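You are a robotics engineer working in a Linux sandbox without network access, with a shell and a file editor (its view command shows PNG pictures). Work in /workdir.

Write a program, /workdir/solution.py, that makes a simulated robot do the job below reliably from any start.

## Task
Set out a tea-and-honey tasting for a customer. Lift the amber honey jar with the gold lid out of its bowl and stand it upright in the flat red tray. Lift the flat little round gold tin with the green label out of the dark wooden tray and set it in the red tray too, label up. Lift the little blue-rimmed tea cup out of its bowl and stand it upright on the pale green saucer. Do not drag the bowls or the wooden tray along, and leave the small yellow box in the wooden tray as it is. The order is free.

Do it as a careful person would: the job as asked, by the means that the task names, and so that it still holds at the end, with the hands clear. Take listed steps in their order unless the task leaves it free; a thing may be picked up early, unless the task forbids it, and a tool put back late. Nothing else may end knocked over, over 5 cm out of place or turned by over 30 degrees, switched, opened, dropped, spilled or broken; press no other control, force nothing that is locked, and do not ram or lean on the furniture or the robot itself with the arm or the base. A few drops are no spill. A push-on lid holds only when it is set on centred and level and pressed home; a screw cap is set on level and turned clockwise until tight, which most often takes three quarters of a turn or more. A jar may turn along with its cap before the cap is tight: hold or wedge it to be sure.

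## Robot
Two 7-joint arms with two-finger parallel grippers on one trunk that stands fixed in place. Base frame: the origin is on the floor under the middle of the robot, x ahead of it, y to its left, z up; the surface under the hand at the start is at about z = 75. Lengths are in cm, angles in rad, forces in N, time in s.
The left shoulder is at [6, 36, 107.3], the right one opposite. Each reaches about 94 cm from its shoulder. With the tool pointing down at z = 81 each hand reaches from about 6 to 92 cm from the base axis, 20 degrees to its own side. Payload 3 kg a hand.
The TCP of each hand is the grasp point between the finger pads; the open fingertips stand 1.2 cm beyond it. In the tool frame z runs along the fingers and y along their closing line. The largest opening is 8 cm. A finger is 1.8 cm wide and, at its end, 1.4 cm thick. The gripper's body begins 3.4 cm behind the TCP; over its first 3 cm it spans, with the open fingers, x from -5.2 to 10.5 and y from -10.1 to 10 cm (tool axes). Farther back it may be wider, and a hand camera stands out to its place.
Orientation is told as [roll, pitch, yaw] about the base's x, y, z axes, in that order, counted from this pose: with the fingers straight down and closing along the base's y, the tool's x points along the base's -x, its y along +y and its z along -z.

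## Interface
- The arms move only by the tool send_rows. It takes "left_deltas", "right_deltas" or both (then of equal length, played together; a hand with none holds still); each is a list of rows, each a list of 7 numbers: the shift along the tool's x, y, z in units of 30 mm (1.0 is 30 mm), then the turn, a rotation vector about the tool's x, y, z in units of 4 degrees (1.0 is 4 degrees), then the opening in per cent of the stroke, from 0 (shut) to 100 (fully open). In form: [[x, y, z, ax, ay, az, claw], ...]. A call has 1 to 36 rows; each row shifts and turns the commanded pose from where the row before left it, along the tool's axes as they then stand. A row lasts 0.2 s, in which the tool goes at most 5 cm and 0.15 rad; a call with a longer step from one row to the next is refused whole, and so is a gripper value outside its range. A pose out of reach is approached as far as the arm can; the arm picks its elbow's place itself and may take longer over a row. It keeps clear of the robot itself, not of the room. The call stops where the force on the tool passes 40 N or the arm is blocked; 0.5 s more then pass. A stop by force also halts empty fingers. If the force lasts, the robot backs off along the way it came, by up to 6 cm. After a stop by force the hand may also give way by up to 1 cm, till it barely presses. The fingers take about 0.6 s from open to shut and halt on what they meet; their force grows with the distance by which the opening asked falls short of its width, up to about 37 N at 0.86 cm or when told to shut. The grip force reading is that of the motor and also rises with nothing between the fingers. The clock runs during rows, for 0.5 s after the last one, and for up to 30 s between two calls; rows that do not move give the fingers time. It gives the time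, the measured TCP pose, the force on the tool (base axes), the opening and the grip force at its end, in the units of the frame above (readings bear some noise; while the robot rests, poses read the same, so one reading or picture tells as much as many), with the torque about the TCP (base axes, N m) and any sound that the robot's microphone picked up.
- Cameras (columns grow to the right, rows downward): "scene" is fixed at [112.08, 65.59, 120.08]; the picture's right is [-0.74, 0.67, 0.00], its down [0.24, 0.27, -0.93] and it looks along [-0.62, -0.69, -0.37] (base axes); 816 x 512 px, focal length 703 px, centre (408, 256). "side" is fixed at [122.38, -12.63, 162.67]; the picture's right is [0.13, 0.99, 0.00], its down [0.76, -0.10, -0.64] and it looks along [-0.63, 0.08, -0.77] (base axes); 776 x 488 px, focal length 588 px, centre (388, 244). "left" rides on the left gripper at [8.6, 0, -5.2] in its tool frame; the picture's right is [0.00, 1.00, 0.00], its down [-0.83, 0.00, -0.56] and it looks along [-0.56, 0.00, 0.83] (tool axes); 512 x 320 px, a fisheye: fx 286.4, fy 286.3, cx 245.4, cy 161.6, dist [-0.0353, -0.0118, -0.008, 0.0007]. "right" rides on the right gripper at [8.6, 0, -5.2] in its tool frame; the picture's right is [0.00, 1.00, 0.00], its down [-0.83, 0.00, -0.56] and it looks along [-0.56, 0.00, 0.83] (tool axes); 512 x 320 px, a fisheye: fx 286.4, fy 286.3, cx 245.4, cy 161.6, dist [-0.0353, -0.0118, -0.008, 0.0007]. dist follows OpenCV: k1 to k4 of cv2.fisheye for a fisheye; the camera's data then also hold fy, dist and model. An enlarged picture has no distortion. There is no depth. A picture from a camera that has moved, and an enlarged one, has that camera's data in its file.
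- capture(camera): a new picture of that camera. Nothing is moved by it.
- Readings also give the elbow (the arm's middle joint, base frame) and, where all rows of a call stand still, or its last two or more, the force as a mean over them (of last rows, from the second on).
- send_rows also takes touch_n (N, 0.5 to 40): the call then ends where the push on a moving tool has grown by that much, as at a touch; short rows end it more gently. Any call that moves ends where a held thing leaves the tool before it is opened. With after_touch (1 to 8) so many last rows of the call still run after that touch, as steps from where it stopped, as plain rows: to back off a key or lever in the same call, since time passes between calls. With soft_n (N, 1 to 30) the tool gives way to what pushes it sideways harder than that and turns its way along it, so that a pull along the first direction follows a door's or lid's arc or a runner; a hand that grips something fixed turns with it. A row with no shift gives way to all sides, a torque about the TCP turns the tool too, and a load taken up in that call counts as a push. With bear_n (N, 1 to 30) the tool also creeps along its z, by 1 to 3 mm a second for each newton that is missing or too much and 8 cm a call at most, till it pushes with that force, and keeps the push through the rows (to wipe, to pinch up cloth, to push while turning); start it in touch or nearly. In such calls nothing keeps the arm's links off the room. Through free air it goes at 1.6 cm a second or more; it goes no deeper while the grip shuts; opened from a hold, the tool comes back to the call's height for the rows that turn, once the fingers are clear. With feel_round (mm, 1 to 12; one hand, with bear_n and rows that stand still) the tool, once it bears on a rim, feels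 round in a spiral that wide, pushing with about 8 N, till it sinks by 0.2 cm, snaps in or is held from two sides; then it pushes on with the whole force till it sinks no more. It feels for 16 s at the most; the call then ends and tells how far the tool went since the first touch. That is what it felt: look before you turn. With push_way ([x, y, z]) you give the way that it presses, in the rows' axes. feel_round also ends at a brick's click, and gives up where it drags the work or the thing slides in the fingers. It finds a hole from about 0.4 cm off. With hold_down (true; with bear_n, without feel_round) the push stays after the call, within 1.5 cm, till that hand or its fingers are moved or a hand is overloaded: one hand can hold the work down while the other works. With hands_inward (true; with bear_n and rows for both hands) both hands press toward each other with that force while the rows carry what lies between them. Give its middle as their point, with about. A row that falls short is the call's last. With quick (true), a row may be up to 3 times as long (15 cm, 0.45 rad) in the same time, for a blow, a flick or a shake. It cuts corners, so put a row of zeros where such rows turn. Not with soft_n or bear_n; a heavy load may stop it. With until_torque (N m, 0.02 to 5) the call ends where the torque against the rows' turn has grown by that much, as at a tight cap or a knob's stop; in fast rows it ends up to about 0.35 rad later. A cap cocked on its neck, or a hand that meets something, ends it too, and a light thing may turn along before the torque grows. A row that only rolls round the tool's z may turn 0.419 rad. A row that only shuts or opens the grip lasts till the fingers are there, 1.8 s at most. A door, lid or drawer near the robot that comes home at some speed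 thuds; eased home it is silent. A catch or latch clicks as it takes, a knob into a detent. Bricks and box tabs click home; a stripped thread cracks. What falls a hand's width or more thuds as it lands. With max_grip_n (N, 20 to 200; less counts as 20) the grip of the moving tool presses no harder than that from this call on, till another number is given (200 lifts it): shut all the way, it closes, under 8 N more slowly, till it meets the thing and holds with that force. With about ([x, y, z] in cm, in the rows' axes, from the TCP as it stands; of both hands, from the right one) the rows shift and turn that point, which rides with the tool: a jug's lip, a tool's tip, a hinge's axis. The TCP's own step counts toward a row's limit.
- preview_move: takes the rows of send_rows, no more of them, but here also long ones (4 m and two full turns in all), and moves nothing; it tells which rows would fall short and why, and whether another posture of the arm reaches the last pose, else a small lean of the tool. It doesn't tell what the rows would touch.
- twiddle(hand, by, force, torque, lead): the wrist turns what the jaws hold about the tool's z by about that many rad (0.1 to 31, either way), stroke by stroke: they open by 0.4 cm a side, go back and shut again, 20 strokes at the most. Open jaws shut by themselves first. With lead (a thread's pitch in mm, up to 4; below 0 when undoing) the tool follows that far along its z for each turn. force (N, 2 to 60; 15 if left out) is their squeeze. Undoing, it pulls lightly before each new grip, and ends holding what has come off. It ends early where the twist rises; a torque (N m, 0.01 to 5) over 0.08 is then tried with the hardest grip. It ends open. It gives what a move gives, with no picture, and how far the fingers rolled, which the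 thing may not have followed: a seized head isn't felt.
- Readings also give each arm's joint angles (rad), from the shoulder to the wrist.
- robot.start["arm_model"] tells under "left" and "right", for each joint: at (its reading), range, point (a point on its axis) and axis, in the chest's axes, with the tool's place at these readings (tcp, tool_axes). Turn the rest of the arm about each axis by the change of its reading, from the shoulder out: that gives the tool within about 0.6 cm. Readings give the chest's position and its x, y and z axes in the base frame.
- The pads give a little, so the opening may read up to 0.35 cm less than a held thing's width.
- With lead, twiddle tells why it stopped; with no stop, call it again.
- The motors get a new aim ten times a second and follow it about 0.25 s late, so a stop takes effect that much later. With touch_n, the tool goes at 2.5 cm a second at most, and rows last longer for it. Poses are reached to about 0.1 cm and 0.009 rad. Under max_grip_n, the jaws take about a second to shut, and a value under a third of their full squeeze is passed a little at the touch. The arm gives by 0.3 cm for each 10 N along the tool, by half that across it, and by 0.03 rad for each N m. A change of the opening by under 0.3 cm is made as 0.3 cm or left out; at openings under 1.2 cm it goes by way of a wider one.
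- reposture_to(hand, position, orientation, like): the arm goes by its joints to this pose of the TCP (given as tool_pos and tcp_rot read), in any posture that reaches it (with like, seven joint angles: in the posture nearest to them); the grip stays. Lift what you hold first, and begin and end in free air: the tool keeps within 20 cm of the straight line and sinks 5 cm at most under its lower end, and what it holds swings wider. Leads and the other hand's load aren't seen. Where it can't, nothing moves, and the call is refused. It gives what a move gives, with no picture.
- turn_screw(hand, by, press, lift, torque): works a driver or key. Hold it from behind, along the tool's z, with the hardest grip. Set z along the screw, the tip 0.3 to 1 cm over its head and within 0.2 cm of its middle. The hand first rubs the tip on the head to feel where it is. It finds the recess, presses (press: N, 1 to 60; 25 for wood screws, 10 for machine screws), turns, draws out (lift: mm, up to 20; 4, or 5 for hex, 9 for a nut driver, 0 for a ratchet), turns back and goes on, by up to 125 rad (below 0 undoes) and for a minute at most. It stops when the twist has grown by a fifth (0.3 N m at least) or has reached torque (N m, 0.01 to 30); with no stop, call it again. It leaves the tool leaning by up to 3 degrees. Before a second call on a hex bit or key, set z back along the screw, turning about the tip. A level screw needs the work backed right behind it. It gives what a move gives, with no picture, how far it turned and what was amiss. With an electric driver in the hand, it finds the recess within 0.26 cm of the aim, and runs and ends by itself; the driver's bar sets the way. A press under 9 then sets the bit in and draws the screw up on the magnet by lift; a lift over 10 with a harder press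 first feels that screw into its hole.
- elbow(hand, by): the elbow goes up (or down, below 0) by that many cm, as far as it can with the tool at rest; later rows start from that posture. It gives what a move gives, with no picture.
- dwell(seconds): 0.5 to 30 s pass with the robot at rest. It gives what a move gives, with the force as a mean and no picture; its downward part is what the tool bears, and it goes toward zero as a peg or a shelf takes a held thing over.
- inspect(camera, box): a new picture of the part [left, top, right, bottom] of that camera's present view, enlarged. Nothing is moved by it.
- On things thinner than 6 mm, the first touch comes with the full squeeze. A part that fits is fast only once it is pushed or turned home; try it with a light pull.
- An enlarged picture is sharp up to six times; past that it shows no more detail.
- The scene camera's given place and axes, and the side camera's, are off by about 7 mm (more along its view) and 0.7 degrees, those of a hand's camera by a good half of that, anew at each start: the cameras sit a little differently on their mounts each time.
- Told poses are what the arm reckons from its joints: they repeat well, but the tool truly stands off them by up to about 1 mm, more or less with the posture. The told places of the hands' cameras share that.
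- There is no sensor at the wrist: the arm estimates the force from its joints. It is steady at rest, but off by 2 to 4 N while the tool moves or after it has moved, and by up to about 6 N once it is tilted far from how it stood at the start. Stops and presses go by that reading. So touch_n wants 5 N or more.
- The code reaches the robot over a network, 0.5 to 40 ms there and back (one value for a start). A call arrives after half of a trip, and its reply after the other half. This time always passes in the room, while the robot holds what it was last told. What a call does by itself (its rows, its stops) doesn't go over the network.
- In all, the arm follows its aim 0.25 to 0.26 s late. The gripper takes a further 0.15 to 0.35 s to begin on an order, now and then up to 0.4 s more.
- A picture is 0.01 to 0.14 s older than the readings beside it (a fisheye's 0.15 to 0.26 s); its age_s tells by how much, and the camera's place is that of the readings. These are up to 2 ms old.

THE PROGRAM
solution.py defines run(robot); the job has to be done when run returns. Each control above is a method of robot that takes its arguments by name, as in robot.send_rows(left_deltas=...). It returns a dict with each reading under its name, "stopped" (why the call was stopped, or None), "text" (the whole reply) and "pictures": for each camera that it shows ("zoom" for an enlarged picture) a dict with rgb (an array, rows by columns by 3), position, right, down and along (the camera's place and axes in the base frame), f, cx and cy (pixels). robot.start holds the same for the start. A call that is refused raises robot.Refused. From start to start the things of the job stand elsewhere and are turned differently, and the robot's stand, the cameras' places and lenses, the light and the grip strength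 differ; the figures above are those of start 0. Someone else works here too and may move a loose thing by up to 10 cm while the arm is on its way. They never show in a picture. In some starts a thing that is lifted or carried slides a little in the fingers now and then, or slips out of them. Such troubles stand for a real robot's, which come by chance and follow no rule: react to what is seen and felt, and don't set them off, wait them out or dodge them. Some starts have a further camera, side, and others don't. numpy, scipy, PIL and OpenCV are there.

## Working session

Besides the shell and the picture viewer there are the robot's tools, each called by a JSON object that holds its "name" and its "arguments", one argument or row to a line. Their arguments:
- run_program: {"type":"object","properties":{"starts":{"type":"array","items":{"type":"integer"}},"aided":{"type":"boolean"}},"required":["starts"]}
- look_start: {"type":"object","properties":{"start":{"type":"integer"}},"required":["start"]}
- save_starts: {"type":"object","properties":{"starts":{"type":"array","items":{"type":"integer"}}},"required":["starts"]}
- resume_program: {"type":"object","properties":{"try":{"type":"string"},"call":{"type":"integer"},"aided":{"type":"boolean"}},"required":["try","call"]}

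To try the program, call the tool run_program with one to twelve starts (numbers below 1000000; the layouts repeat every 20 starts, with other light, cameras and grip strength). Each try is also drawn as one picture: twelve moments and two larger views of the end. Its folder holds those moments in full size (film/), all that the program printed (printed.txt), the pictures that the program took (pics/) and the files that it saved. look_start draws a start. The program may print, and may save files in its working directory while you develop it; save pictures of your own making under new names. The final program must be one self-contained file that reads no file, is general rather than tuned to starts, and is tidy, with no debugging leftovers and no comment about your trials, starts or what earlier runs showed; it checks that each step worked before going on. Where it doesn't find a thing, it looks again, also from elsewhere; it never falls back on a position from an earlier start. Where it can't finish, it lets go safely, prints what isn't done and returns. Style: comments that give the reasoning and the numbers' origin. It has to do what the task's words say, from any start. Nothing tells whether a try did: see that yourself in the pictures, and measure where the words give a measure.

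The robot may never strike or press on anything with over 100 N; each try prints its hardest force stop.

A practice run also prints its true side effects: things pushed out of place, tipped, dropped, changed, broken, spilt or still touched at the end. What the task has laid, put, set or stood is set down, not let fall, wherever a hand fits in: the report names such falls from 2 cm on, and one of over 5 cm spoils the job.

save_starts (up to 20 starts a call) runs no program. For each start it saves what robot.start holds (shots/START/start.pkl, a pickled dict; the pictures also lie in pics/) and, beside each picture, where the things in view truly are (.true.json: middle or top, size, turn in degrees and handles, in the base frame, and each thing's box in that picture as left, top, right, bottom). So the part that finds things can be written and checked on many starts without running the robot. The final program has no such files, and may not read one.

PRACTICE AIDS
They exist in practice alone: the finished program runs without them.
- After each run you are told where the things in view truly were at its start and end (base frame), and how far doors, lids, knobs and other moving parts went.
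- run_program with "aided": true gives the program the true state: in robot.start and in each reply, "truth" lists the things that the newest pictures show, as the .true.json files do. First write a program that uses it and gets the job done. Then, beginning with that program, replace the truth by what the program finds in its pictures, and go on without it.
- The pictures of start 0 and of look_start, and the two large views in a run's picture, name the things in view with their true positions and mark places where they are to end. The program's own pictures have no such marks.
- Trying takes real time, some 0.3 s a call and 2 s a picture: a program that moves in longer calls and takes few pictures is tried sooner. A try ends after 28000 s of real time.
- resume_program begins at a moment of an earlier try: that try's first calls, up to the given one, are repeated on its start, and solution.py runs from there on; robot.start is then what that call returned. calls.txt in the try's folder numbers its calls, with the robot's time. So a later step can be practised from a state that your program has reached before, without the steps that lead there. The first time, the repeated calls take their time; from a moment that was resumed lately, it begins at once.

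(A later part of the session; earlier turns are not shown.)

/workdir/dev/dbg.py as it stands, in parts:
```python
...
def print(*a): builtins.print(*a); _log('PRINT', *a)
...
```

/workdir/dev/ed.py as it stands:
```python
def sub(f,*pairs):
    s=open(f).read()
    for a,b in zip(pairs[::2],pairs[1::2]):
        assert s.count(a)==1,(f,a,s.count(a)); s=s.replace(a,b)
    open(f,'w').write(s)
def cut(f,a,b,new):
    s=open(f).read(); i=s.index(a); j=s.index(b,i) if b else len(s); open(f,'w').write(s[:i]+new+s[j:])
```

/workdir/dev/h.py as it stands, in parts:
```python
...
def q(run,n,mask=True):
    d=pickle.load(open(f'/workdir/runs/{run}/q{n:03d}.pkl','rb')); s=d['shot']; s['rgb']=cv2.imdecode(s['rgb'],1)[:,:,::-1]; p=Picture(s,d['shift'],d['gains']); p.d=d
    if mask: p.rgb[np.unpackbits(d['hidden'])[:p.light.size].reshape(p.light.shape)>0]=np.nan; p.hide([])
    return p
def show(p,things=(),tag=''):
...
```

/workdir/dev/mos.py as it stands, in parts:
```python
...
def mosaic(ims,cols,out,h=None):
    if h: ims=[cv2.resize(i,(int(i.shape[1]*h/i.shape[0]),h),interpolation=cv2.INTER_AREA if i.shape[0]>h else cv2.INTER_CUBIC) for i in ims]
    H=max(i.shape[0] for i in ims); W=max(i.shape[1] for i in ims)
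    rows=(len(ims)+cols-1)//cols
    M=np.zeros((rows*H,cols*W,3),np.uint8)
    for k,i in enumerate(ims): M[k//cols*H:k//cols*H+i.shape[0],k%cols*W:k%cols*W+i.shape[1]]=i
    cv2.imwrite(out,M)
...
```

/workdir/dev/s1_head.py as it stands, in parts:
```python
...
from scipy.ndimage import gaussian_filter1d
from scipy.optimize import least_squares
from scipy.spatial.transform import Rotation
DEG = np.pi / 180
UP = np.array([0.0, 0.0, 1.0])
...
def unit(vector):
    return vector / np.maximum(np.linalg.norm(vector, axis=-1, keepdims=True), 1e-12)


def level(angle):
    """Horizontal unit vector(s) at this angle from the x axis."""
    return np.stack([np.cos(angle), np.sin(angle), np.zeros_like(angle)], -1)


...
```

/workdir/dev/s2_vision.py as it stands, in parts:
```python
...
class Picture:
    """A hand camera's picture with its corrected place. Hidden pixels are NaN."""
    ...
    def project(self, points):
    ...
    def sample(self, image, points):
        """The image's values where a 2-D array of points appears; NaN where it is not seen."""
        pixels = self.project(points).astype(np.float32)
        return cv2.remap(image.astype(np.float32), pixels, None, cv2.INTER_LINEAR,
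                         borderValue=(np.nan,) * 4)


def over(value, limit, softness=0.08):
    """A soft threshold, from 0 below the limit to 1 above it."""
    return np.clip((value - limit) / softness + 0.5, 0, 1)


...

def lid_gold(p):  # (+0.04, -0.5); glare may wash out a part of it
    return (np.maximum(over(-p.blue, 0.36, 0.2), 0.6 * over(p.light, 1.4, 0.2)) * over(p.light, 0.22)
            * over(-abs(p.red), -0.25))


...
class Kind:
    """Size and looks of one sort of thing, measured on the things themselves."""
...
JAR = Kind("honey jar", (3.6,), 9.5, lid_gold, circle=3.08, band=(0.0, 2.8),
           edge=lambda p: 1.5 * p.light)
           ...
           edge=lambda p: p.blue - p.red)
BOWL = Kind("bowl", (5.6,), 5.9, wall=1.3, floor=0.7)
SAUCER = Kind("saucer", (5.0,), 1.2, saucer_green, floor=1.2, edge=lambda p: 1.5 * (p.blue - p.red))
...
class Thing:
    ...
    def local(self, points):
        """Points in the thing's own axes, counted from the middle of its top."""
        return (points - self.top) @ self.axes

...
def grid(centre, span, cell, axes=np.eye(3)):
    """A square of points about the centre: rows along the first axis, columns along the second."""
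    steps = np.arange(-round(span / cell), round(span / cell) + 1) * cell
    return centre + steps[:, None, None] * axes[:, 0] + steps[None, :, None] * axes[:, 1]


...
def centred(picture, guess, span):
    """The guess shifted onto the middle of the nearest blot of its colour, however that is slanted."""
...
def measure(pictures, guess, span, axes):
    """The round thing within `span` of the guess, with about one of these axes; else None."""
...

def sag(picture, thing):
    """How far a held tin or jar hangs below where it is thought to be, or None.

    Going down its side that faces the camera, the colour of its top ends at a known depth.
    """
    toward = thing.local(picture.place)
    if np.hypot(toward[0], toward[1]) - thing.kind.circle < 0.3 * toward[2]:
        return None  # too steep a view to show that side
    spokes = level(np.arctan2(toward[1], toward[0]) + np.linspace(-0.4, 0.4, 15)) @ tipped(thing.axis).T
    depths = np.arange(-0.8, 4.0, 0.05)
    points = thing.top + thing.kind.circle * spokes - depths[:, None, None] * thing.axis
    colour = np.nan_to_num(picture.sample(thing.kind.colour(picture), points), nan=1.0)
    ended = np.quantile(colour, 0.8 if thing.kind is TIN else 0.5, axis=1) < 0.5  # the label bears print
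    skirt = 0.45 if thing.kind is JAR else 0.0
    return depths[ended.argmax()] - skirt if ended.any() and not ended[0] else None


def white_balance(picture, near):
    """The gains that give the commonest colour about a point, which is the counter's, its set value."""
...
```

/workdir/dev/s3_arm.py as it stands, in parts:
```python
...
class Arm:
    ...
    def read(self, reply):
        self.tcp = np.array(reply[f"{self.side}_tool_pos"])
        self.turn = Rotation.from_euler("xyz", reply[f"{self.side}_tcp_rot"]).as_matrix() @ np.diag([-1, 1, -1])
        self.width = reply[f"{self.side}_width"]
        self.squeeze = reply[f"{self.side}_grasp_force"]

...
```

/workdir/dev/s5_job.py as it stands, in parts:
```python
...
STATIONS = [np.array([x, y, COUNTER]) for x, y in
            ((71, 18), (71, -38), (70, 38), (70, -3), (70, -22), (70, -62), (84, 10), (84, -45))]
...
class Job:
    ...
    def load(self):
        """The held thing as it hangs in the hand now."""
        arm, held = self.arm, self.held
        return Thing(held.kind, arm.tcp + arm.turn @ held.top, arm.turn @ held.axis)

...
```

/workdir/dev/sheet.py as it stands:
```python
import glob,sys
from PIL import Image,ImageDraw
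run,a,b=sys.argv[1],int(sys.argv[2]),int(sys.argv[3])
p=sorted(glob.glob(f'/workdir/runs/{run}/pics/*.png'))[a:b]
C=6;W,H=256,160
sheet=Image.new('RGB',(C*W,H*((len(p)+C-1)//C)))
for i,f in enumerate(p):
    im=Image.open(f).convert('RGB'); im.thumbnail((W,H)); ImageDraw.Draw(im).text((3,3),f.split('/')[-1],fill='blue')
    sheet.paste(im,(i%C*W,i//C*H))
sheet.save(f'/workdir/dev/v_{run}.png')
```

View /workdir/dev/v_029_start999019.png

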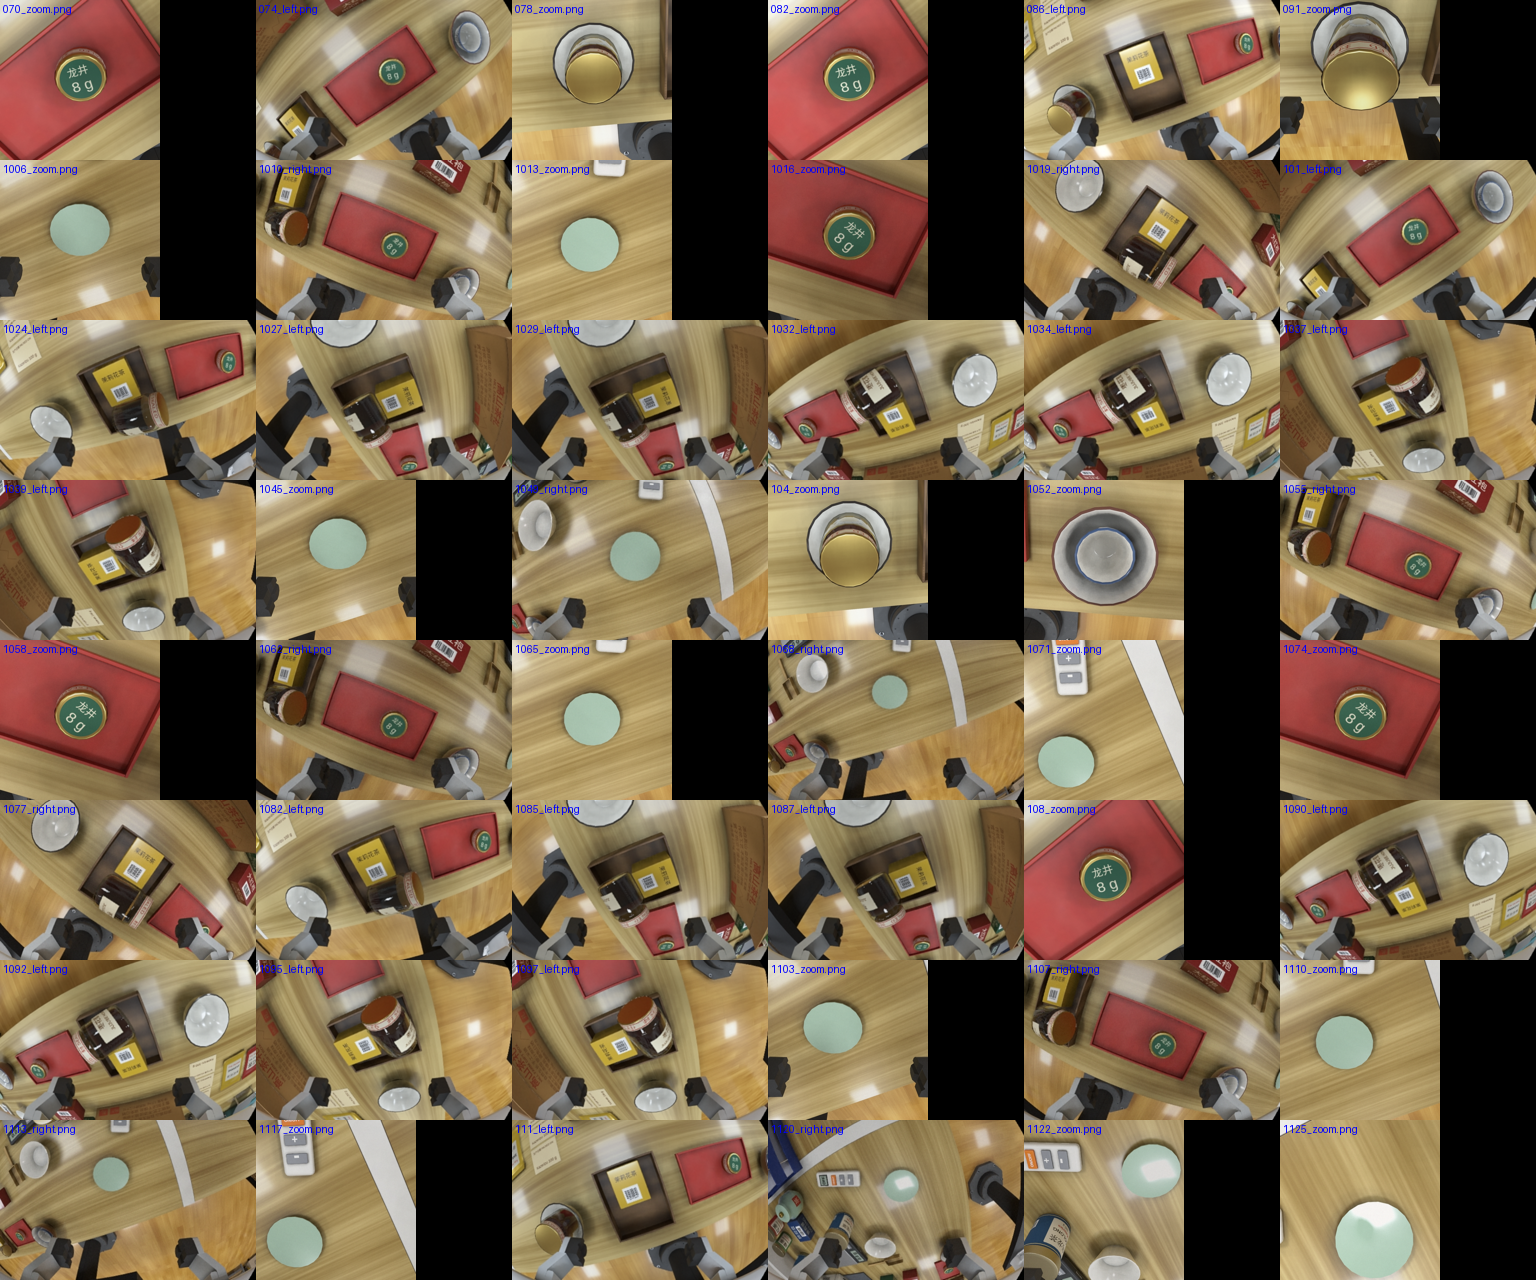

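```bash
cd /workdir; sed -i "s#p=sorted(glob.glob(f'/workdir/runs/{run}/pics/\*.png'))\[a:b\]#p=sorted(glob.glob(f'/workdir/runs/{run}/pics/*.png'),key=lambda f:int(f.split('/')[-1].split('_')[0]))[a:b]#" dev/sheet.py; python dev/sheet.py 029_start999019 32 56; sed -n 88,108p runs/029_start999019/calls.txt | tr '\n' ';'; echo; cat runs/029_start999019/pics/104_zoom.json; echo; cat dev/dbg.py; cat dev/x_drop_jar.py
```

```text
88 135.3 s send_rows;89 136.4 s send_rows;90 136.4 s capture;91 136.9 s preview_move;92 138.6 s send_rows;93 140.1 s send_rows;94 140.1 s inspect;95 141.0 s send_rows;96 144.2 s send_rows;97 146.1 s send_rows;98 147.5 s send_rows;99 147.5 s capture;100 149.6 s send_rows;101 149.6 s capture;102 151.6 s send_rows;103 152.7 s send_rows;104 154.4 s send_rows;105 155.5 s send_rows;106 155.6 s capture;107 157.5 s send_rows;108 158.6 s send_rows;
{"position": [78.78, 28.2, 109.07], "right": [-0.107, -0.9943, 0.0014], "down": [-0.9192, 0.0995, 0.3809], "along": [-0.379, 0.0394, -0.9246], "f": 738.2, "cx": 258.6, "cy": 259.1, "age_s": 0.211}


# ---- development wrapper (not part of the final program)
import builtins, pickle, functools, time as _time
np.set_printoptions(precision=2, suppress=True, linewidth=200)
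_LOG = open('log.txt', 'w')
def _log(*a): builtins.print(*a, file=_LOG, flush=True)
def print(*a): builtins.print(*a); _log('PRINT', *a)
_N = {'honey jar':'jar','sample tea tin':'tin','tea cup':'cup','saucer':'saucer','void card tray':'red','tin tray':'wood','tea sample box':'box','tea bowl':'bowl'}
class _R:
    def __init__(s, r): s.r = r; s.start = r.start; s.Refused = r.Refused; s.n = 0; s.prev = {}; s.truth(r.start)
    def truth(s, o):
        for t in o.get('truth') or []:
            if t['name'] in _N:
                k = _N[t['name']] + ('LR'[t['centre'][1] < 0] if t['name'] == 'tea bowl' else ''); v = np.r_[t['centre'], t['tilt'] / 10]
                if k not in s.prev or abs(v - s.prev[k]).max() > .15: _log('      T', k, t['centre'], 'tilt', t['tilt'], 'z', t['foot_top_z'], 'yaw', t['yaw']); s.prev[k] = v
    def send_rows(s, **k):
        o = s.r.send_rows(**k); h = 'left' if 'left_deltas' in k else 'right'
        _log('   ', h[0], 't', o['time_s'], 'n', len(k[h + '_deltas']), o[h + '_tool_pos'], 'F', o[h + '_force'], 'w', o[h + '_width'], 'g', o[h + '_grasp_force'], 'q6 %.2f' % o[h + '_joint angles'][5], 'touch' * ('touch_n' in k), (o['stopped'] or '')[:90], *[l[:200] for l in o['text'].split('\n') if 'reach' in l or 'sound' in l or 'heard' in l])
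        s.truth(o); return o
    def preview_move(s, **k):
        o = s.r.preview_move(**k)
        if 'short' in o['text']: _log('    preview', o['text'][:200])
        return o
    def __getattr__(s, n): return getattr(s.r, n)
def _fmt(x):
    if isinstance(x, Thing): return '<%s %s lean %.0f@%.0f yaw %.0f>' % (x.kind.name, x.top, x.lean / DEG, np.arctan2(x.axis[1], x.axis[0]) / DEG, x.yaw / DEG)
    if isinstance(x, Plan): return _fmt([x.arm, x.grip, x.tcp, x.turn, 'ax%.0f' % (lean_of(x.axis) / DEG) + ' ' + x.onto.name])
    if isinstance(x, Kind): return x.name
    if isinstance(x, Arm): return x.side
    if isinstance(x, Grip): return 'G(%.0f d%.2f o%.1f%s)' % (x.tilt / DEG, x.depth, x.opening, ' a%.1f' % x.ahead)
    if isinstance(x, Picture): return 'pic%s' % getattr(x, 'n', '')
    if isinstance(x, np.ndarray): return 'R(h%.0f t%.0f)' % (np.arctan2(x[1, 0], x[0, 0]) / DEG, np.arccos(min(1, -x[2, 2])) / DEG) if x.shape == (3, 3) else str(x) if x.size < 5 else 'arr%s' % (x.shape,)
    if isinstance(x, (list, tuple)): return '[' + ' '.join(map(_fmt, x[:5])) + ']'
    if isinstance(x, float): return '%.2f' % x
    return '' if isinstance(x, Job) else str(x)
def _wrap(f, pre=False):
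    @functools.wraps(f)
    def g(*a, **k):
        if pre: _log(f.__name__, *map(_fmt, a))
        t = _time.process_time(); o = f(*a, **k)
        if not pre: _log(f.__name__, *map(_fmt, a[:2]), '->', _fmt(o), '(%.1fs)' % (_time.process_time() - t))
        return o
    return g
for _n in ('examine_flat', 'examine_round', 'plan', 'approach', 'hints'): setattr(Job, _n, _wrap(getattr(Job, _n)))
for _n in ('carry', 'lower', 'release', 'let_go', 'settle'): setattr(Job, _n, _wrap(getattr(Job, _n), True))
sag = _wrap(sag); _fo = fit_outline
def fit_outline(p, g, **k):
    o = _fo(p, g, **k)
    if not g.kind.circle: _log('share %.2f' % o[1])
    return o
_x = 0; camera_error = _wrap(camera_error); find_patch = _wrap(find_patch)
_pic = Arm.picture
def _picture(s, *a, **k):
    p = _pic(s, *a, **k); s.robot.n += 1; p.n = s.robot.n; _log('    pic', p.n, 'zoom' if a else '')
    d = dict(p.shot); d['rgb'] = cv2.imencode('.png', d['rgb'][:, :, ::-1])[1]
    pickle.dump(dict(shot=d, shift=s.turn @ s.camera_error, gains=s.gains, tcp=s.tcp, turn=s.turn, width=s.width, hidden=np.packbits(np.isnan(p.light))), open('q%03d.pkl' % p.n, 'wb'))
    return p
Arm.picture = _picture
_run = run
def run(robot): _run(_R(robot))
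# dev test: let the jar go once at some point of its way (chosen by the start's hand position)
import json
_lw = low_way; _st = {}
def low_way(kind, start, end, things):
    way = _lw(kind, start, end, things)
    if kind is JAR and 'n' not in _st and len(way) > 15:
        _st['n'] = _st['at']; _st['go'] = True; return way[:_st['at']]
    return way
_carry = Job.carry
def _c(s, *a):
    _carry(s, *a)
    if _st.pop('go', 0): _log('DROP', _st['n'], s.load().foot); s.arm.set_opening(8); s.arm.shift(3 * UP, rest=8); s.check_hold()
Job.carry = _c
def _r(s):
    s.prepare(); s.locate(CUP); y = s.locate(SAUCER).top[1]; s.locate(JAR)
    _st['at'] = min(zip((-54.7, -67.7, -60.3, -47.8, -59.4, -56.7, -52.7, -58.4), (3, 5, 7, 9, 11, 14, 17, 20)), key=lambda v: abs(v[0] - y))[1]
    s.settle(TIN); s.settle(JAR); s.done |= {CUP}
Job.run = _r
print = lambda *a: _log('PRINT', *a)
```

View /workdir/dev/v_029_start999019.png

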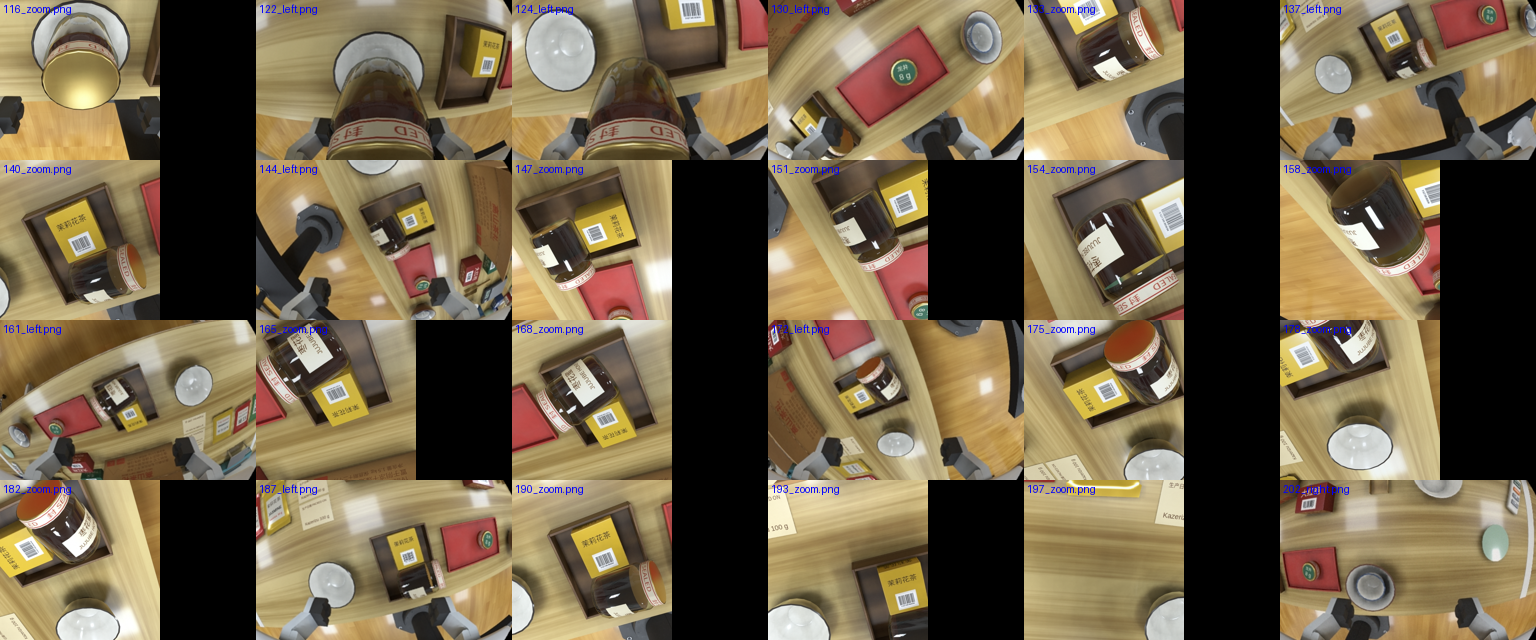

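```bash
cd /workdir; cp -r dev dev_bak3 2>/dev/null; for d in runs/022_*; do echo "$d: $(grep -A12 DROP $d/log.txt | grep -m1 DROP) | $(grep 'T jar' $d/log.txt | tail -1) | n=$(ls $d/q*.pkl | wc -l) firstpic $(grep -A30 DROP $d/log.txt | grep -m1 ' pic')"; grep -A60 DROP $d/log.txt | grep -m1 'T jar'; done; cat dev/t8.py; cat dev/sq.py
```

```text
runs/022_start1: DROP 3 [72.39 36.39 82.78] |       T jar [70.1, 30.5, 80.4] tilt 58 z [74.4, 86.5] yaw -102.0 | n=73 firstpic     pic 26 
      T jar [70.1, 30.5, 80.4] tilt 58 z [74.4, 86.5] yaw -102.0
runs/022_start12: DROP 7 [68.72 25.38 82.69] |       T jar [63.0, 32.0, 78.6] tilt 91 z [73.5, 83.6] yaw -152.0 | n=71 firstpic     pic 26 
      T jar [63.0, 32.0, 78.6] tilt 91 z [73.5, 83.6] yaw -152.0
runs/022_start14: DROP 14 [68.61 20.22 79.82] |       T jar [74.3, 5.4, 80.1] tilt 0 z [75.4, 84.9] yaw -129.0 | n=38 firstpic     pic 27 
      T jar [70.7, 20.5, 81.1] tilt 32 z [74.5, 87.7] yaw -110.0
runs/022_start17: DROP 9 [68.69 22.41 79.82] |       T jar [74.3, 0.3, 80.2] tilt 0 z [75.4, 84.9] yaw -124.0 | n=37 firstpic     pic 27 
      T jar [68.6, 22.5, 82.7] tilt 0 z [78.0, 87.5] yaw -105.0
runs/022_start24: DROP 5 [70.17 23.44 82.74] |       T jar [27.6, 8.5, 3.5] tilt 91 z [-0.7, 7.7] yaw -139.0 | n=76 firstpic     pic 26 
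      T jar [35.6, 17.4, 3.6] tilt 91 z [-1.3, 8.4] yaw 45.0
runs/022_start25: DROP 20 [70.2   6.34 79.79] |       T jar [74.2, 0.4, 80.2] tilt 1 z [75.4, 85.0] yaw -126.0 | n=39 firstpic     pic 28 
      T jar [70.4, 7.9, 80.6] tilt 21 z [74.4, 86.7] yaw -119.0
runs/022_start33: DROP 11 [68.63 14.48 79.76] |       T jar [74.2, -4.9, 80.2] tilt 1 z [75.4, 85.0] yaw -122.0 | n=39 firstpic     pic 27 
      T jar [70.7, 14.0, 81.1] tilt 33 z [74.8, 87.3] yaw -103.0
runs/022_start8: DROP 17 [68.64  5.36 79.84] |       T jar [25.2, -18.9, 4.7] tilt 0 z [0.0, 9.5] yaw -23.0 | n=75 firstpic     pic 28 
      T jar [68.2, 5.3, 82.7] tilt 6 z [77.5, 87.9] yaw -107.0
from h import *
import re
# replay every examine_round of the given runs on its (first) zoom picture, against the logged truth
np.set_printoptions(precision=2,suppress=True,linewidth=200)
K={k.name:k for k in (TIN,JAR,CUP)}; S={TIN:'tin',JAR:'jar',CUP:'cup'}
for r in sys.argv[1:]:
    L=open(f'../runs/{r}/log.txt').read().split('\n'); T={}; out=[]; cnt={}
    for i,l in enumerate(L):
        m=re.match(r' +T (\w+) \[(.*?)\] tilt (\d+) z \[(.*?)\]',l)
        if m: T[m[1]]=np.array(eval(m[2])),int(m[3])
        m=re.match(r'examine_round  <([a-z ]+) \[([^\]]+)\]',l)
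        if not m: continue
        k=K[m[1]]; g=Thing(k,np.array(m[2].split(),float)); n=int(L[i-1].split()[1]); c,tl=T[S[k]]
        key=(k,tuple(c)); cnt[key]=cnt.get(key,0)+1
        if cnt[key]>2: continue
        p=q(r,n); o=[]
        for ax in ([UP],LEANING):
            t=measure([p],g,4,ax); o.append('None' if t is None else '%.2f/%.0f'%(np.linalg.norm((t.top+t.foot)/2-c),t.lean/DEG))
        out.append('%s%d(%d) %s'%(S[k],n,tl,o[0] if o[0]==o[1] else ' '.join(o)))
    print(r,' | '.join(out))
from h import *
# sq.py run cols height n n n ...
r=sys.argv[1]; mosaic([show(q(r,int(n)),tag=n) for n in sys.argv[4:]],int(sys.argv[2]),'/workdir/dev/v1.png',int(sys.argv[3]))
```

```bash
cd /workdir/runs/029_start999019/pics; python - <<'E'
from PIL import Image
s=Image.new('RGB',(1500,500))
for i,n in enumerate((133,154,175)): s.paste(Image.open(f'{n}_zoom.png').convert('RGB').resize((500,500)),(500*i,0))
s.save('/workdir/dev/v_lying.png')
E
```

```text
(no output)
```

View /workdir/dev/v_lying.png

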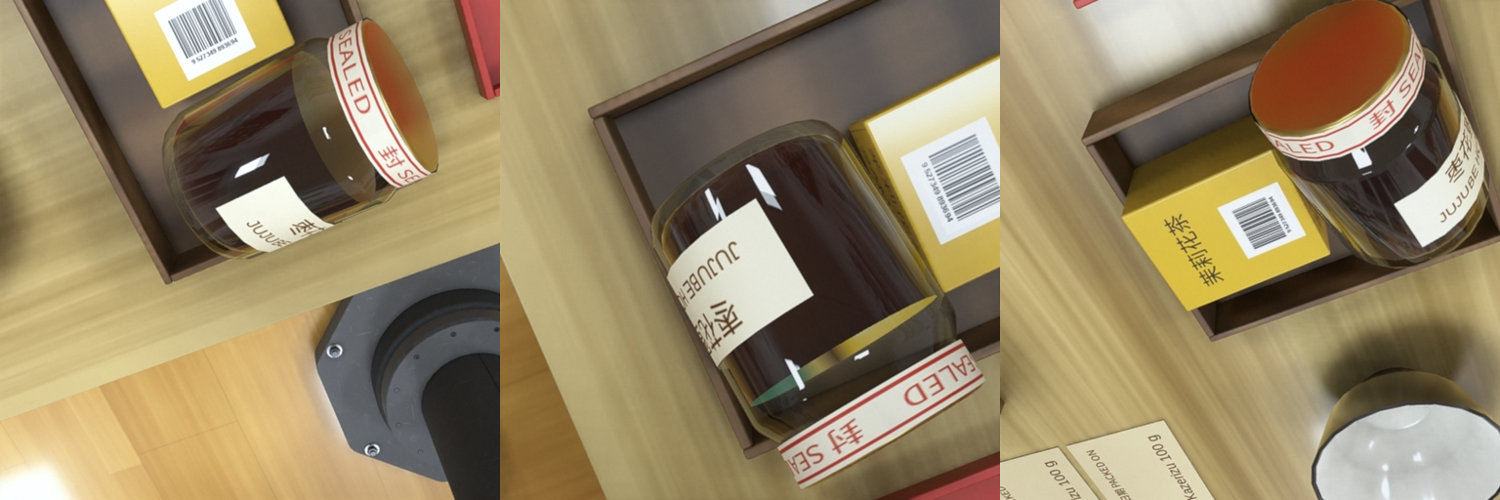

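```bash
cd /workdir/dev; cat h.py
grep -n -B1 -A1 "^approach  <honey" ../runs/021_start{1,4,12,17,33}/log.txt | cut -c1-150 | grep pic; grep -A25 DROP ../runs/022_start8/log.txt | cut -c1-130 | grep -v "^    l"
```

```text
import sys,glob,pickle,time
sys.path.insert(0,'/workdir/dev')
exec(''.join(open(f).read() for f in sorted(glob.glob('/workdir/dev/s[0-9]_*.py'))))
from mos import mosaic
from lib0 import ori
NAME={TIN:'sample tea tin',JAR:'honey jar',CUP:'tea cup',BOWL:'tea bowl',SAUCER:'saucer',RED_TRAY:'void card tray',WOOD_TRAY:'tin tray',BOX:'tea sample box'}
def raw(run,tag): return pickle.load(open(f'{run}/p_{tag}.pkl','rb'))
def pose(d,h): return np.array(d['read'][h+'_tool_pos']),ori(*d['read'][h+'_tcp_rot'])
_cal={}
def cal(run,h):
    if (run,h) not in _cal:
        for t in('pads0_','pads1_'):
            try: d=raw(run,t+h)
            except FileNotFoundError: break
            e=camera_error(Picture(d),*pose(d,h))
            if e is not None: break
        p=Picture(raw(run,'survey_'+h)); g=COUNTER_RGB/(np.nanmedian(p.sample(p.rgb,grid(np.array([78,p.place[1],75]),12,.5,np.diag([1,2,1]))),(0,1))-4)
        _cal[run,h]=e,g
    return _cal[run,h]
def pic(run,tag,held=None):
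    h='right' if 'cup' in tag or 'right' in tag else 'left'; d=raw(run,tag); e,g=cal(run,h); p,R=pose(d,h); w=d['read'][h+'_width']/2
    if e is None: e=np.zeros(3)
    hid=[np.array([[x,s*(w+y),z] for x in(-1.2,1.2) for y,z in((-.2,1.4),(1.6,1.4),(-.2,-1),(3,-2),(3,-3.4),(1,-3.4))])@R.T+p for s in(-1,1)]
    if held:
        c=true(d,held)[0]; hid.append(np.concatenate([c+level(np.arange(0,6.3,.3))*(held.radius+.3)-k*UP for k in(0,held.height)]))
    P=Picture(d,R@e,g,hid); P.d=d; return P
def true(d,kind): return [np.r_[t['centre'][:2],t['foot_top_z'][1]] for t in d['truth'] if t['name']==NAME[kind]]
def q(run,n,mask=True):
    d=pickle.load(open(f'/workdir/runs/{run}/q{n:03d}.pkl','rb')); s=d['shot']; s['rgb']=cv2.imdecode(s['rgb'],1)[:,:,::-1]; p=Picture(s,d['shift'],d['gains']); p.d=d
    if mask: p.rgb[np.unpackbits(d['hidden'])[:p.light.size].reshape(p.light.shape)>0]=np.nan; p.hide([])
    return p
def show(p,things=(),tag=''):
    im=p.shot['rgb'][:,:,::-1].copy(); m=np.isnan(p.light); im[m]=im[m]*.6+np.array([100,0,100])*.8
    for t in things:
        if t is None: continue
        if len(t.kind.half)==1: P=np.r_[t.hull(),t.top+t.kind.circle*level(np.arange(0,6.28,.15))@tipped(t.axis).T]
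        else: G=grid(t.top,14,.2).reshape(-1,3); P=G[abs(t.outside(G))<.1]
        for u in p.project(P): cv2.circle(im,(int(u[0]),int(u[1])),1,(0,0,255),-1)
    cv2.putText(im,str(tag),(4,18),0,.6,(0,255,0),2); return im
../runs/021_start1/log.txt-126-    pic 23 zoom
../runs/021_start4/log.txt-125-    pic 23 zoom
../runs/021_start12/log.txt-125-    pic 23 zoom
../runs/021_start17/log.txt-125-    pic 23 zoom
../runs/021_start33/log.txt-125-    pic 23 zoom
DROP 17 [68.64  5.36 79.84]
      T jar [68.2, 5.3, 82.7] tilt 6 z [77.5, 87.9] yaw -107.0
      T jar [24.4, -20.3, 5.0] tilt 4 z [-0.1, 10.0] yaw -36.0
      T tin [75.2, -16.8, 76.9] tilt 0 z [75.4, 78.4] yaw -105.0
      T red [75.2, -15.1, 75.6] tilt 0 z [75.0, 76.2] yaw -80.0
PRINT Looking again, as the honey jar is not in the fingers.
let_go 
      T jar [25.2, -18.9, 4.7] tilt 0 z [0.0, 9.5] yaw -23.0
    pic 28 
find_patch pic28 red tray -> [0.8906555 <red tray [ 75.22 -15.15  76.2 ] lean 0@0 yaw 10>] (0.1s)
share 0.98
examine_flat  <red tray [ 74.14 -10.07  76.2 ] lean 0@0 yaw -0> -> <red tray [ 75.24 -15.13  76.2 ] lean 0@0 yaw 10> (0.2s)
    pic 29 zoom
examine_round  <honey jar [68.64  5.44 85.  ] lean 0@0 yaw 0> -> None (2.5s)
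    pic 30 
hints  honey jar -> [<honey jar [78.22  8.82 86.4 ] lean 0@0 yaw 0> <honey jar [75.66 16.18 86.4 ] lean 0@0 yaw 0> <honey jar [ 70
```

```bash
cd /workdir/dev; cat > t20.py <<'E'
from h import *
import re
np.set_printoptions(precision=2,suppress=True,linewidth=220)
ims=[]
for s in (1,4,12,17,33):
    r=f'021_start{s}'; L=open(f'../runs/{r}/log.txt').read()
    c=np.array(eval(re.search(r'T jar (\[.*?\])',L)[1])); p=q(r,23)
    t=measure([p],Thing(JAR,c+4.75*UP),2,[UP]); 
    tw=t.local(p.place); a=np.arctan2(tw[1],tw[0])
    d=np.arange(-.3,3.2,.02); 
    for rad in (3.23,):
        pts=t.top+rad*level(a+np.linspace(-1.2,1.2,380))-d[:,None,None]*UP
        ims.append(np.clip(np.nan_to_num(p.sample(p.rgb,pts)),0,255).astype(np.uint8)[:,:,::-1])
        red=np.nanmedian(p.sample(p.red,pts)[:,100:280],1); li=np.nanmedian(p.sample(p.light,pts)[:,100:280],1); bl=np.nanmedian(p.sample(p.blue,pts)[:,100:280],1)
        pk=[i for i in range(3,len(d)-3) if red[i]==red[i-3:i+4].max() and red[i]>.2 and d[i]<2]
        print(r,t.top-c,p.shot['f'],[(round(d[i],2),round(float(red[i]),2),round(float(bl[i]),2),round(float(li[i]),2),round(float(red[i-6]),2),round(float(red[i+6]),2)) for i in pk])
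cv2.imwrite('v_seal.png',np.hstack(ims[:4]))
# colours of lid and saucer over many starts
out=[]
for f in sorted(glob.glob('../runs/0[12][0-9]_*/log.txt')):
    r=f.split('/')[2]; L=open(f).read().split('\n'); o={}
    for i,l in enumerate(L):
        m=re.match(r'examine_(round|flat)  <(honey jar|saucer).*-> <[a-z ]+\[([^\]]+)\] lean 0',l)
        if m and m[2] not in o:
            n=[int(x.split()[1]) for x in L[max(0,i-5):i] if x.startswith('    pic')]
            try: p=q(r,n[-1])
            except Exception: continue
            o[m[2]]=np.nanquantile(p.sample(p.red,grid(np.array(m[3].split(),float),2,.1)),[.1,.9])
    if len(o)==2: out.append(np.r_[o['honey jar'],o['saucer']])
out=np.array(out); print(len(out),out.min(0),np.median(out,0),out.max(0))
E
python t20.py
```

```text
021_start1 [0.16 0.05 4.72] 484.1 [(np.float64(0.08), 0.23, -0.24, 0.79, 0.16, 0.14), (np.float64(1.1), 0.24, -0.23, 0.77, 0.17, 0.17), (np.float64(1.94), 0.4, -0.15, 0.3, 0.38, 0.4)]
021_start4 [0.07 0.11 4.63] 486.5 [(np.float64(1.72), 0.39, -0.12, 0.28, 0.38, 0.38)]
021_start12 [ 0.17 -0.03  4.71] 479.4 [(np.float64(0.1), 0.21, -0.23, 0.75, 0.17, 0.15), (np.float64(1.1), 0.22, -0.22, 0.74, 0.17, 0.18)]
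021_start17 [0.13 0.02 4.67] 481.8 [(np.float64(-0.22), 0.23, -0.64, 0.56, 0.1, 0.17), (np.float64(0.1), 0.27, -0.23, 0.81, 0.16, 0.15), (np.float64(1.12), 0.27, -0.23, 0.79, 0.17, 0.18), (np.float64(1.52), 0.29, -0.11, 0.36, 0.23, 0.3)]
021_start33 [0.09 0.05 4.7 ] 486.5 [(np.float64(1.62), 0.29, -0.1, 0.36, 0.27, 0.29), (np.float64(1.82), 0.29, -0.1, 0.36, 0.29, 0.29)]
37 [-0.04  0.05 -0.18 -0.17] [ 0.13  0.2  -0.16 -0.15] [ 0.15  0.23 -0.12 -0.11]
```

View /workdir/dev/v_seal.png

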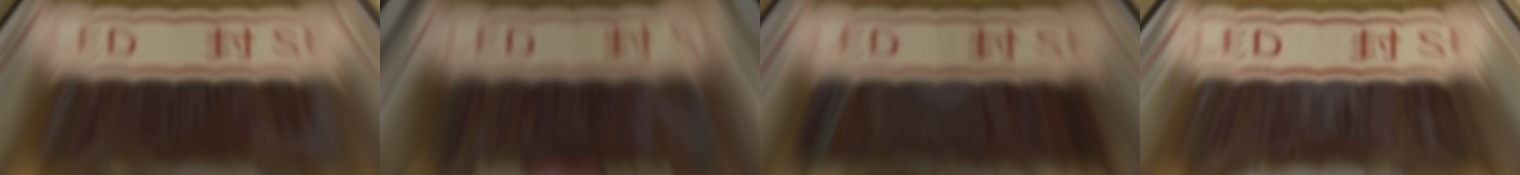

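```bash
cd /workdir/dev; cat > t21.py <<'E'
from h import *
import re,json
np.set_printoptions(precision=2,suppress=True,linewidth=220)
def seal_red(p):
    disc = cv2.getStructuringElement(cv2.MORPH_ELLIPSE, (9, 9))
    red=np.nan_to_num(p.red)
    paper = cv2.morphologyEx(red, cv2.MORPH_OPEN, disc)
    return over(red - paper, 0.07, 0.1) * over(-paper, -0.3) * over(p.light, 0.55, 0.15) * over(p.blue, -0.28)
def old(n):
    f=f'../runs/029_start999019/pics/{n}_zoom'; s=json.load(open(f+'.json')); s['rgb']=cv2.imread(f+'.png')[:,:,::-1]
    w=json.load(open('../runs/029_start999019/pics/006_left.json')); w['rgb']=cv2.imread('../runs/029_start999019/pics/006_left.png')[:,:,::-1]
    return Picture(s,0,white_balance(Picture(w),STATIONS[0]+[10,0,0]))
if __name__=='__main__':
    ps=[(old(n),n) for n in (133,154,175)]
    for r,c in (('022_start1',[70.1, 30.5, 80.4]),('022_start12',[63.0, 32.0, 78.6])):
        ok=[]
        for n in range(27,70):
            p=q(r,n)
            if p.shot.get('model')!='fisheye' and abs(p.project(np.array(c))-256).max()<150: ok.append((p,n))
        print(r,[n for _,n in ok]); ps+=ok[:1]+ok[2:3]+ok[-1:]
    ims=[]
    for p,n in ps: ims+=[show(p,tag=n),cv2.cvtColor((np.nan_to_num(seal_red(p))*255).astype(np.uint8),8)]
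    mosaic(ims,6,'v_sealmap.png',250)
E
ls ../runs/029_start999019/pics | grep "^00" | grep png | tr '\n' ' '; python t21.py
```

```text
000_left.png 000_right.png 000_scene.png 000_side.png 004_zoom.png 006_left.png 007_left.png 022_start1 [27, 29, 34, 45, 51, 55]
022_start12 [27]
```

View /workdir/dev/v_sealmap.png

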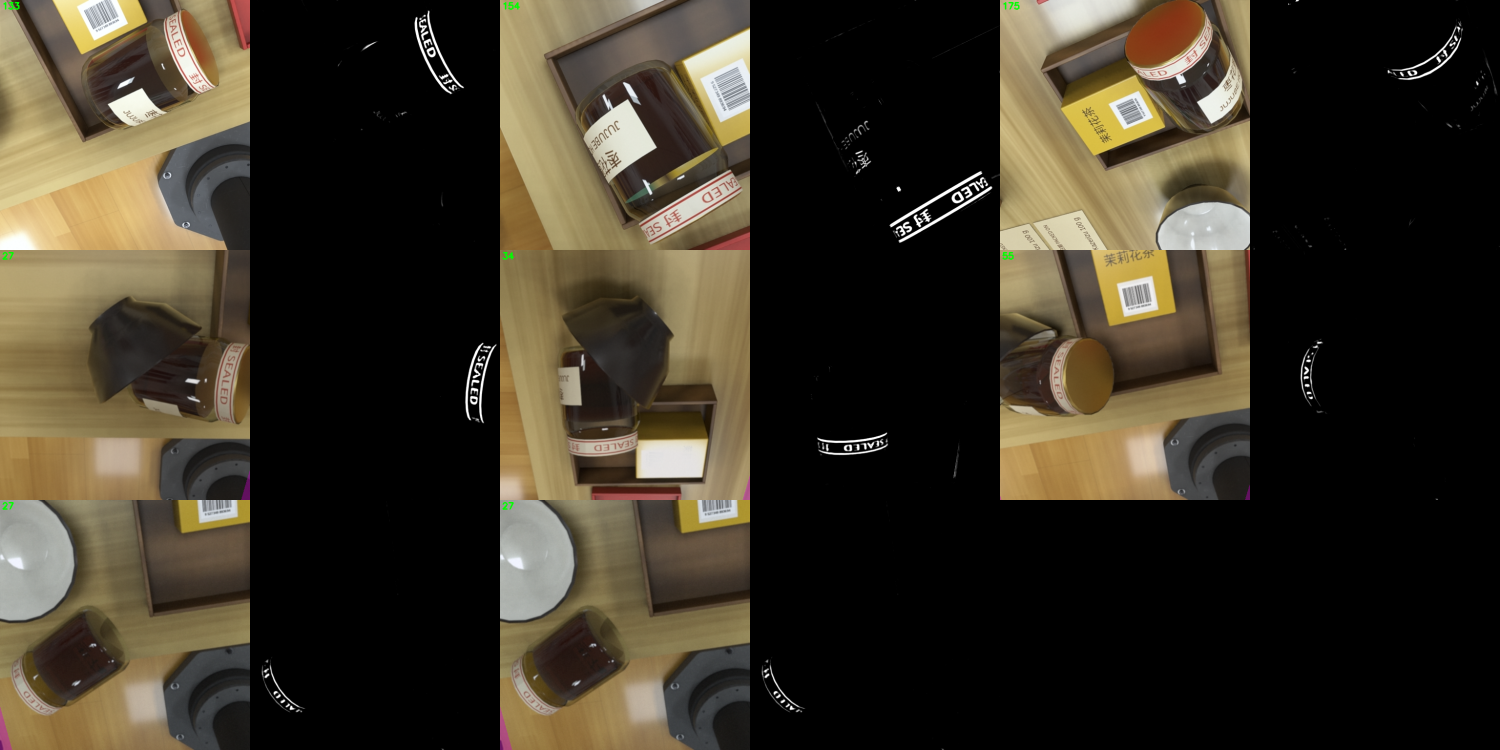

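```bash
cd /workdir/dev; python - <<'E'
from ed import *
sub('s2_vision.py',
"""def lid_gold(p):  # (+0.04, -0.5); glare may wash out a part of it
    return (np.maximum(over(-p.blue, 0.36, 0.2), 0.6 * over(p.light, 1.4, 0.2)) * over(p.light, 0.22)
            * over(-abs(p.red), -0.25))
""",
"""def lid_gold(p):  # (+0.1, -0.5); glare may wash out a part of it, but never to the saucer's green
    return (np.maximum(over(-p.blue, 0.36, 0.2), 0.6 * over(p.light, 1.4, 0.2)) * over(p.light, 0.22)
            * over(-p.red, -0.25) * over(p.red, -0.08, 0.05))


def seal_red(p):  # thin strokes, redder than the white paper on either side
    paper = cv2.morphologyEx(np.nan_to_num(p.red), cv2.MORPH_OPEN, np.ones((9, 9)))
    return over(p.red - paper, 0.07, 0.1) * over(-paper, -0.3) * over(p.light, 0.55, 0.15) * over(p.blue, -0.28)


def honey_or_label(p):  # a third as light as the counter, or (+0.03, -0.1)
    return np.maximum(over(-p.light, -0.4, 0.2), over(p.blue, -0.2) * over(-p.red, -0.15) * over(p.light, 0.8))
""",
'''BOWL = Kind("bowl"''','''SEAL = Kind("paper seal round the jar's lid", (3.15,), 1.3, seal_red, circle=3.15)
BOWL = Kind("bowl"''',
'''def sag(picture, thing):''',
'''def measure_fallen(pictures, near):
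    """The jar on its side, from two pictures of its seal, which is within 5 of `near`; else None.

    Seen edge-on, the lid only mirrors its surroundings. The seal's two red lines, 0.35 and 1.35
    under the top, show from every side; the honey tells which way the jar runs from them.
    """
    strokes = [np.nan_to_num(seal_red(picture)) for picture in pictures]
    # The wider blurs lead the search to the thin lines.
    funnels = [sum(cv2.GaussianBlur(image, (0, 0), blur) for blur in (1.5, 5, 15)) for image in strokes]
    arc = level(np.linspace(-75, 75, 25) * DEG)

    def axes_of(poses):
        return level(poses[3]) * np.sin(poses[4, :, None]) + UP * np.cos(poses[4, :, None])

    def cover(poses, images, depths):
        """For each picture and pose, the image's mean along the near side of the jar at these depths."""
        top, axis, shares = poses[:3].T, axes_of(poses), []
        for picture, image in zip(pictures, images):
            aside = unit(np.cross(axis, picture.place - top))
            rim = top[:, None] + SEAL.radius * arc @ np.stack([np.cross(aside, axis), aside, axis], 1)
            points = np.concatenate([rim - depth * axis[:, None] for depth in depths], 1)
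            shares.append(np.nan_to_num(picture.sample(image, points)).mean(1))
        return np.array(shares)

    bodies = [honey_or_label(picture) for picture in pictures]
    # Each half of the compass is searched by itself, as the seal looks much the same end for end.
    fits = [differential_evolution(
        lambda poses: -(cover(poses, funnels, (0.35, 1.35)) + 0.3 * cover(poses, bodies, (4, 5.5, 7))).sum(0),
        [*zip(near - 5, near + 5), (way - 60 * DEG, way + 60 * DEG), (35 * DEG, 110 * DEG)],
        popsize=40, tol=0.002, seed=0, polish=False, vectorized=True, updating="deferred")
        for way in np.arange(0, 360, 90) * DEG]
    pose = min(fits, key=lambda fit: fit.fun).x[:, None]
    return Thing(JAR, pose[:3, 0], axes_of(pose)[0]), cover(pose, strokes, (0.35, 1.35)).ravel(), np.array([f.fun for f in fits])


def sag(picture, thing):''')
sub('s1_head.py','import least_squares','import differential_evolution, least_squares')
E
cat > t22.py <<'E'
from t21 import *
del seal_red
import h
ims=[]
for r,c,pairs in (('o',[65.3,9.6,80.],[(133,140),(133,154),(154,175),(147,151),(140,168),(133,190)]),('022_start1',[70.1, 30.5, 80.4],[(27,29),(27,34),(34,45),(29,55),(51,55)]),('022_start12',[63.0, 32.0, 78.6],[(27,27)])):
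    for pr in pairs:
        ps=[old(n) if r=='o' else q(r,n) for n in pr]; t0=time.time()
        g=centred(ps[0],Thing(SEAL,np.r_[c[:2],82.]),10)
        t,sh,f=measure_fallen(ps,g.top)
        print(r,pr,t.top,'mid err',(t.top+t.foot)/2-c,'lean %.0f@%.0f'%(t.lean/DEG,np.arctan2(t.axis[1],t.axis[0])/DEG),sh,f,'%.1fs'%(time.time()-t0))
E
python t22.py
```

```text
o (133, 140) [66.05  5.05 81.17] mid err [ 0.02 -0.03 -0.11] lean 74@-81 [0.98 0.88] [-2.16 -2.61 -1.8  -3.07] 1.6s
o (133, 154) [65.87  4.96 80.17] mid err [-0.13 -0.13 -1.16] lean 74@-81 [0.93 0.98] [-2.21 -3.05 -1.63 -3.53] 1.2s
o (154, 175) [65.9   5.19 80.89] mid err [-0.12  0.09 -0.46] lean 73@-81 [0.97 0.66] [-1.88 -2.66 -1.38 -3.02] 1.5s
o (147, 151) [65.93  4.75 80.87] mid err [-0.15 -0.43 -0.69] lean 71@-80 [0.7  0.87] [-1.94 -1.71 -1.51 -2.51] 1.8s
o (140, 168) [65.93  5.02 80.94] mid err [-0.1  -0.1  -0.47] lean 73@-81 [0.87 0.96] [-1.88 -2.57 -1.62 -3.04] 1.6s
o (133, 190) [66.02  5.04 81.06] mid err [ 0.03 -0.04 -0.22] lean 74@-81 [1.   0.91] [-2.16 -2.68 -1.84 -3.12] 1.5s
022_start1 (27, 29) [70.56 26.64 82.93] mid err [0.21 0.22 0.1 ] lean 59@-86 [0.99 0.51] [-1.93 -1.32 -1.63 -2.48] 1.7s
022_start1 (27, 34) [70.47 26.59 82.92] mid err [-0.    0.12  0.04] lean 58@-85 [0.94 0.91] [-2.04 -2.03 -1.76 -3.13] 1.6s
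022_start1 (34, 45) [70.49 26.58 82.96] mid err [0.01 0.08 0.03] lean 58@-85 [0.94 0.57] [-1.85 -1.76 -1.5  -2.5 ] 1.7s
022_start1 (29, 55) [71.   26.12 83.72] mid err [-0.32 -1.79 -0.47] lean 37@-65 [0.31 0.32] [-1.57 -1.16 -1.2  -1.6 ] 1.5s
022_start1 (51, 55) [71.09 26.05 83.87] mid err [-0.24 -1.87 -0.32] lean 37@-64 [0.33 0.31] [-1.59 -1.21 -1.21 -1.6 ] 1.5s
022_start12 (27, 27) [60.03 37.17 77.01] mid err [-0.99  0.87 -1.85] lean 87@115 [0.45 0.45] [-1.41 -1.64 -1.62 -1.37] 2.2s
```

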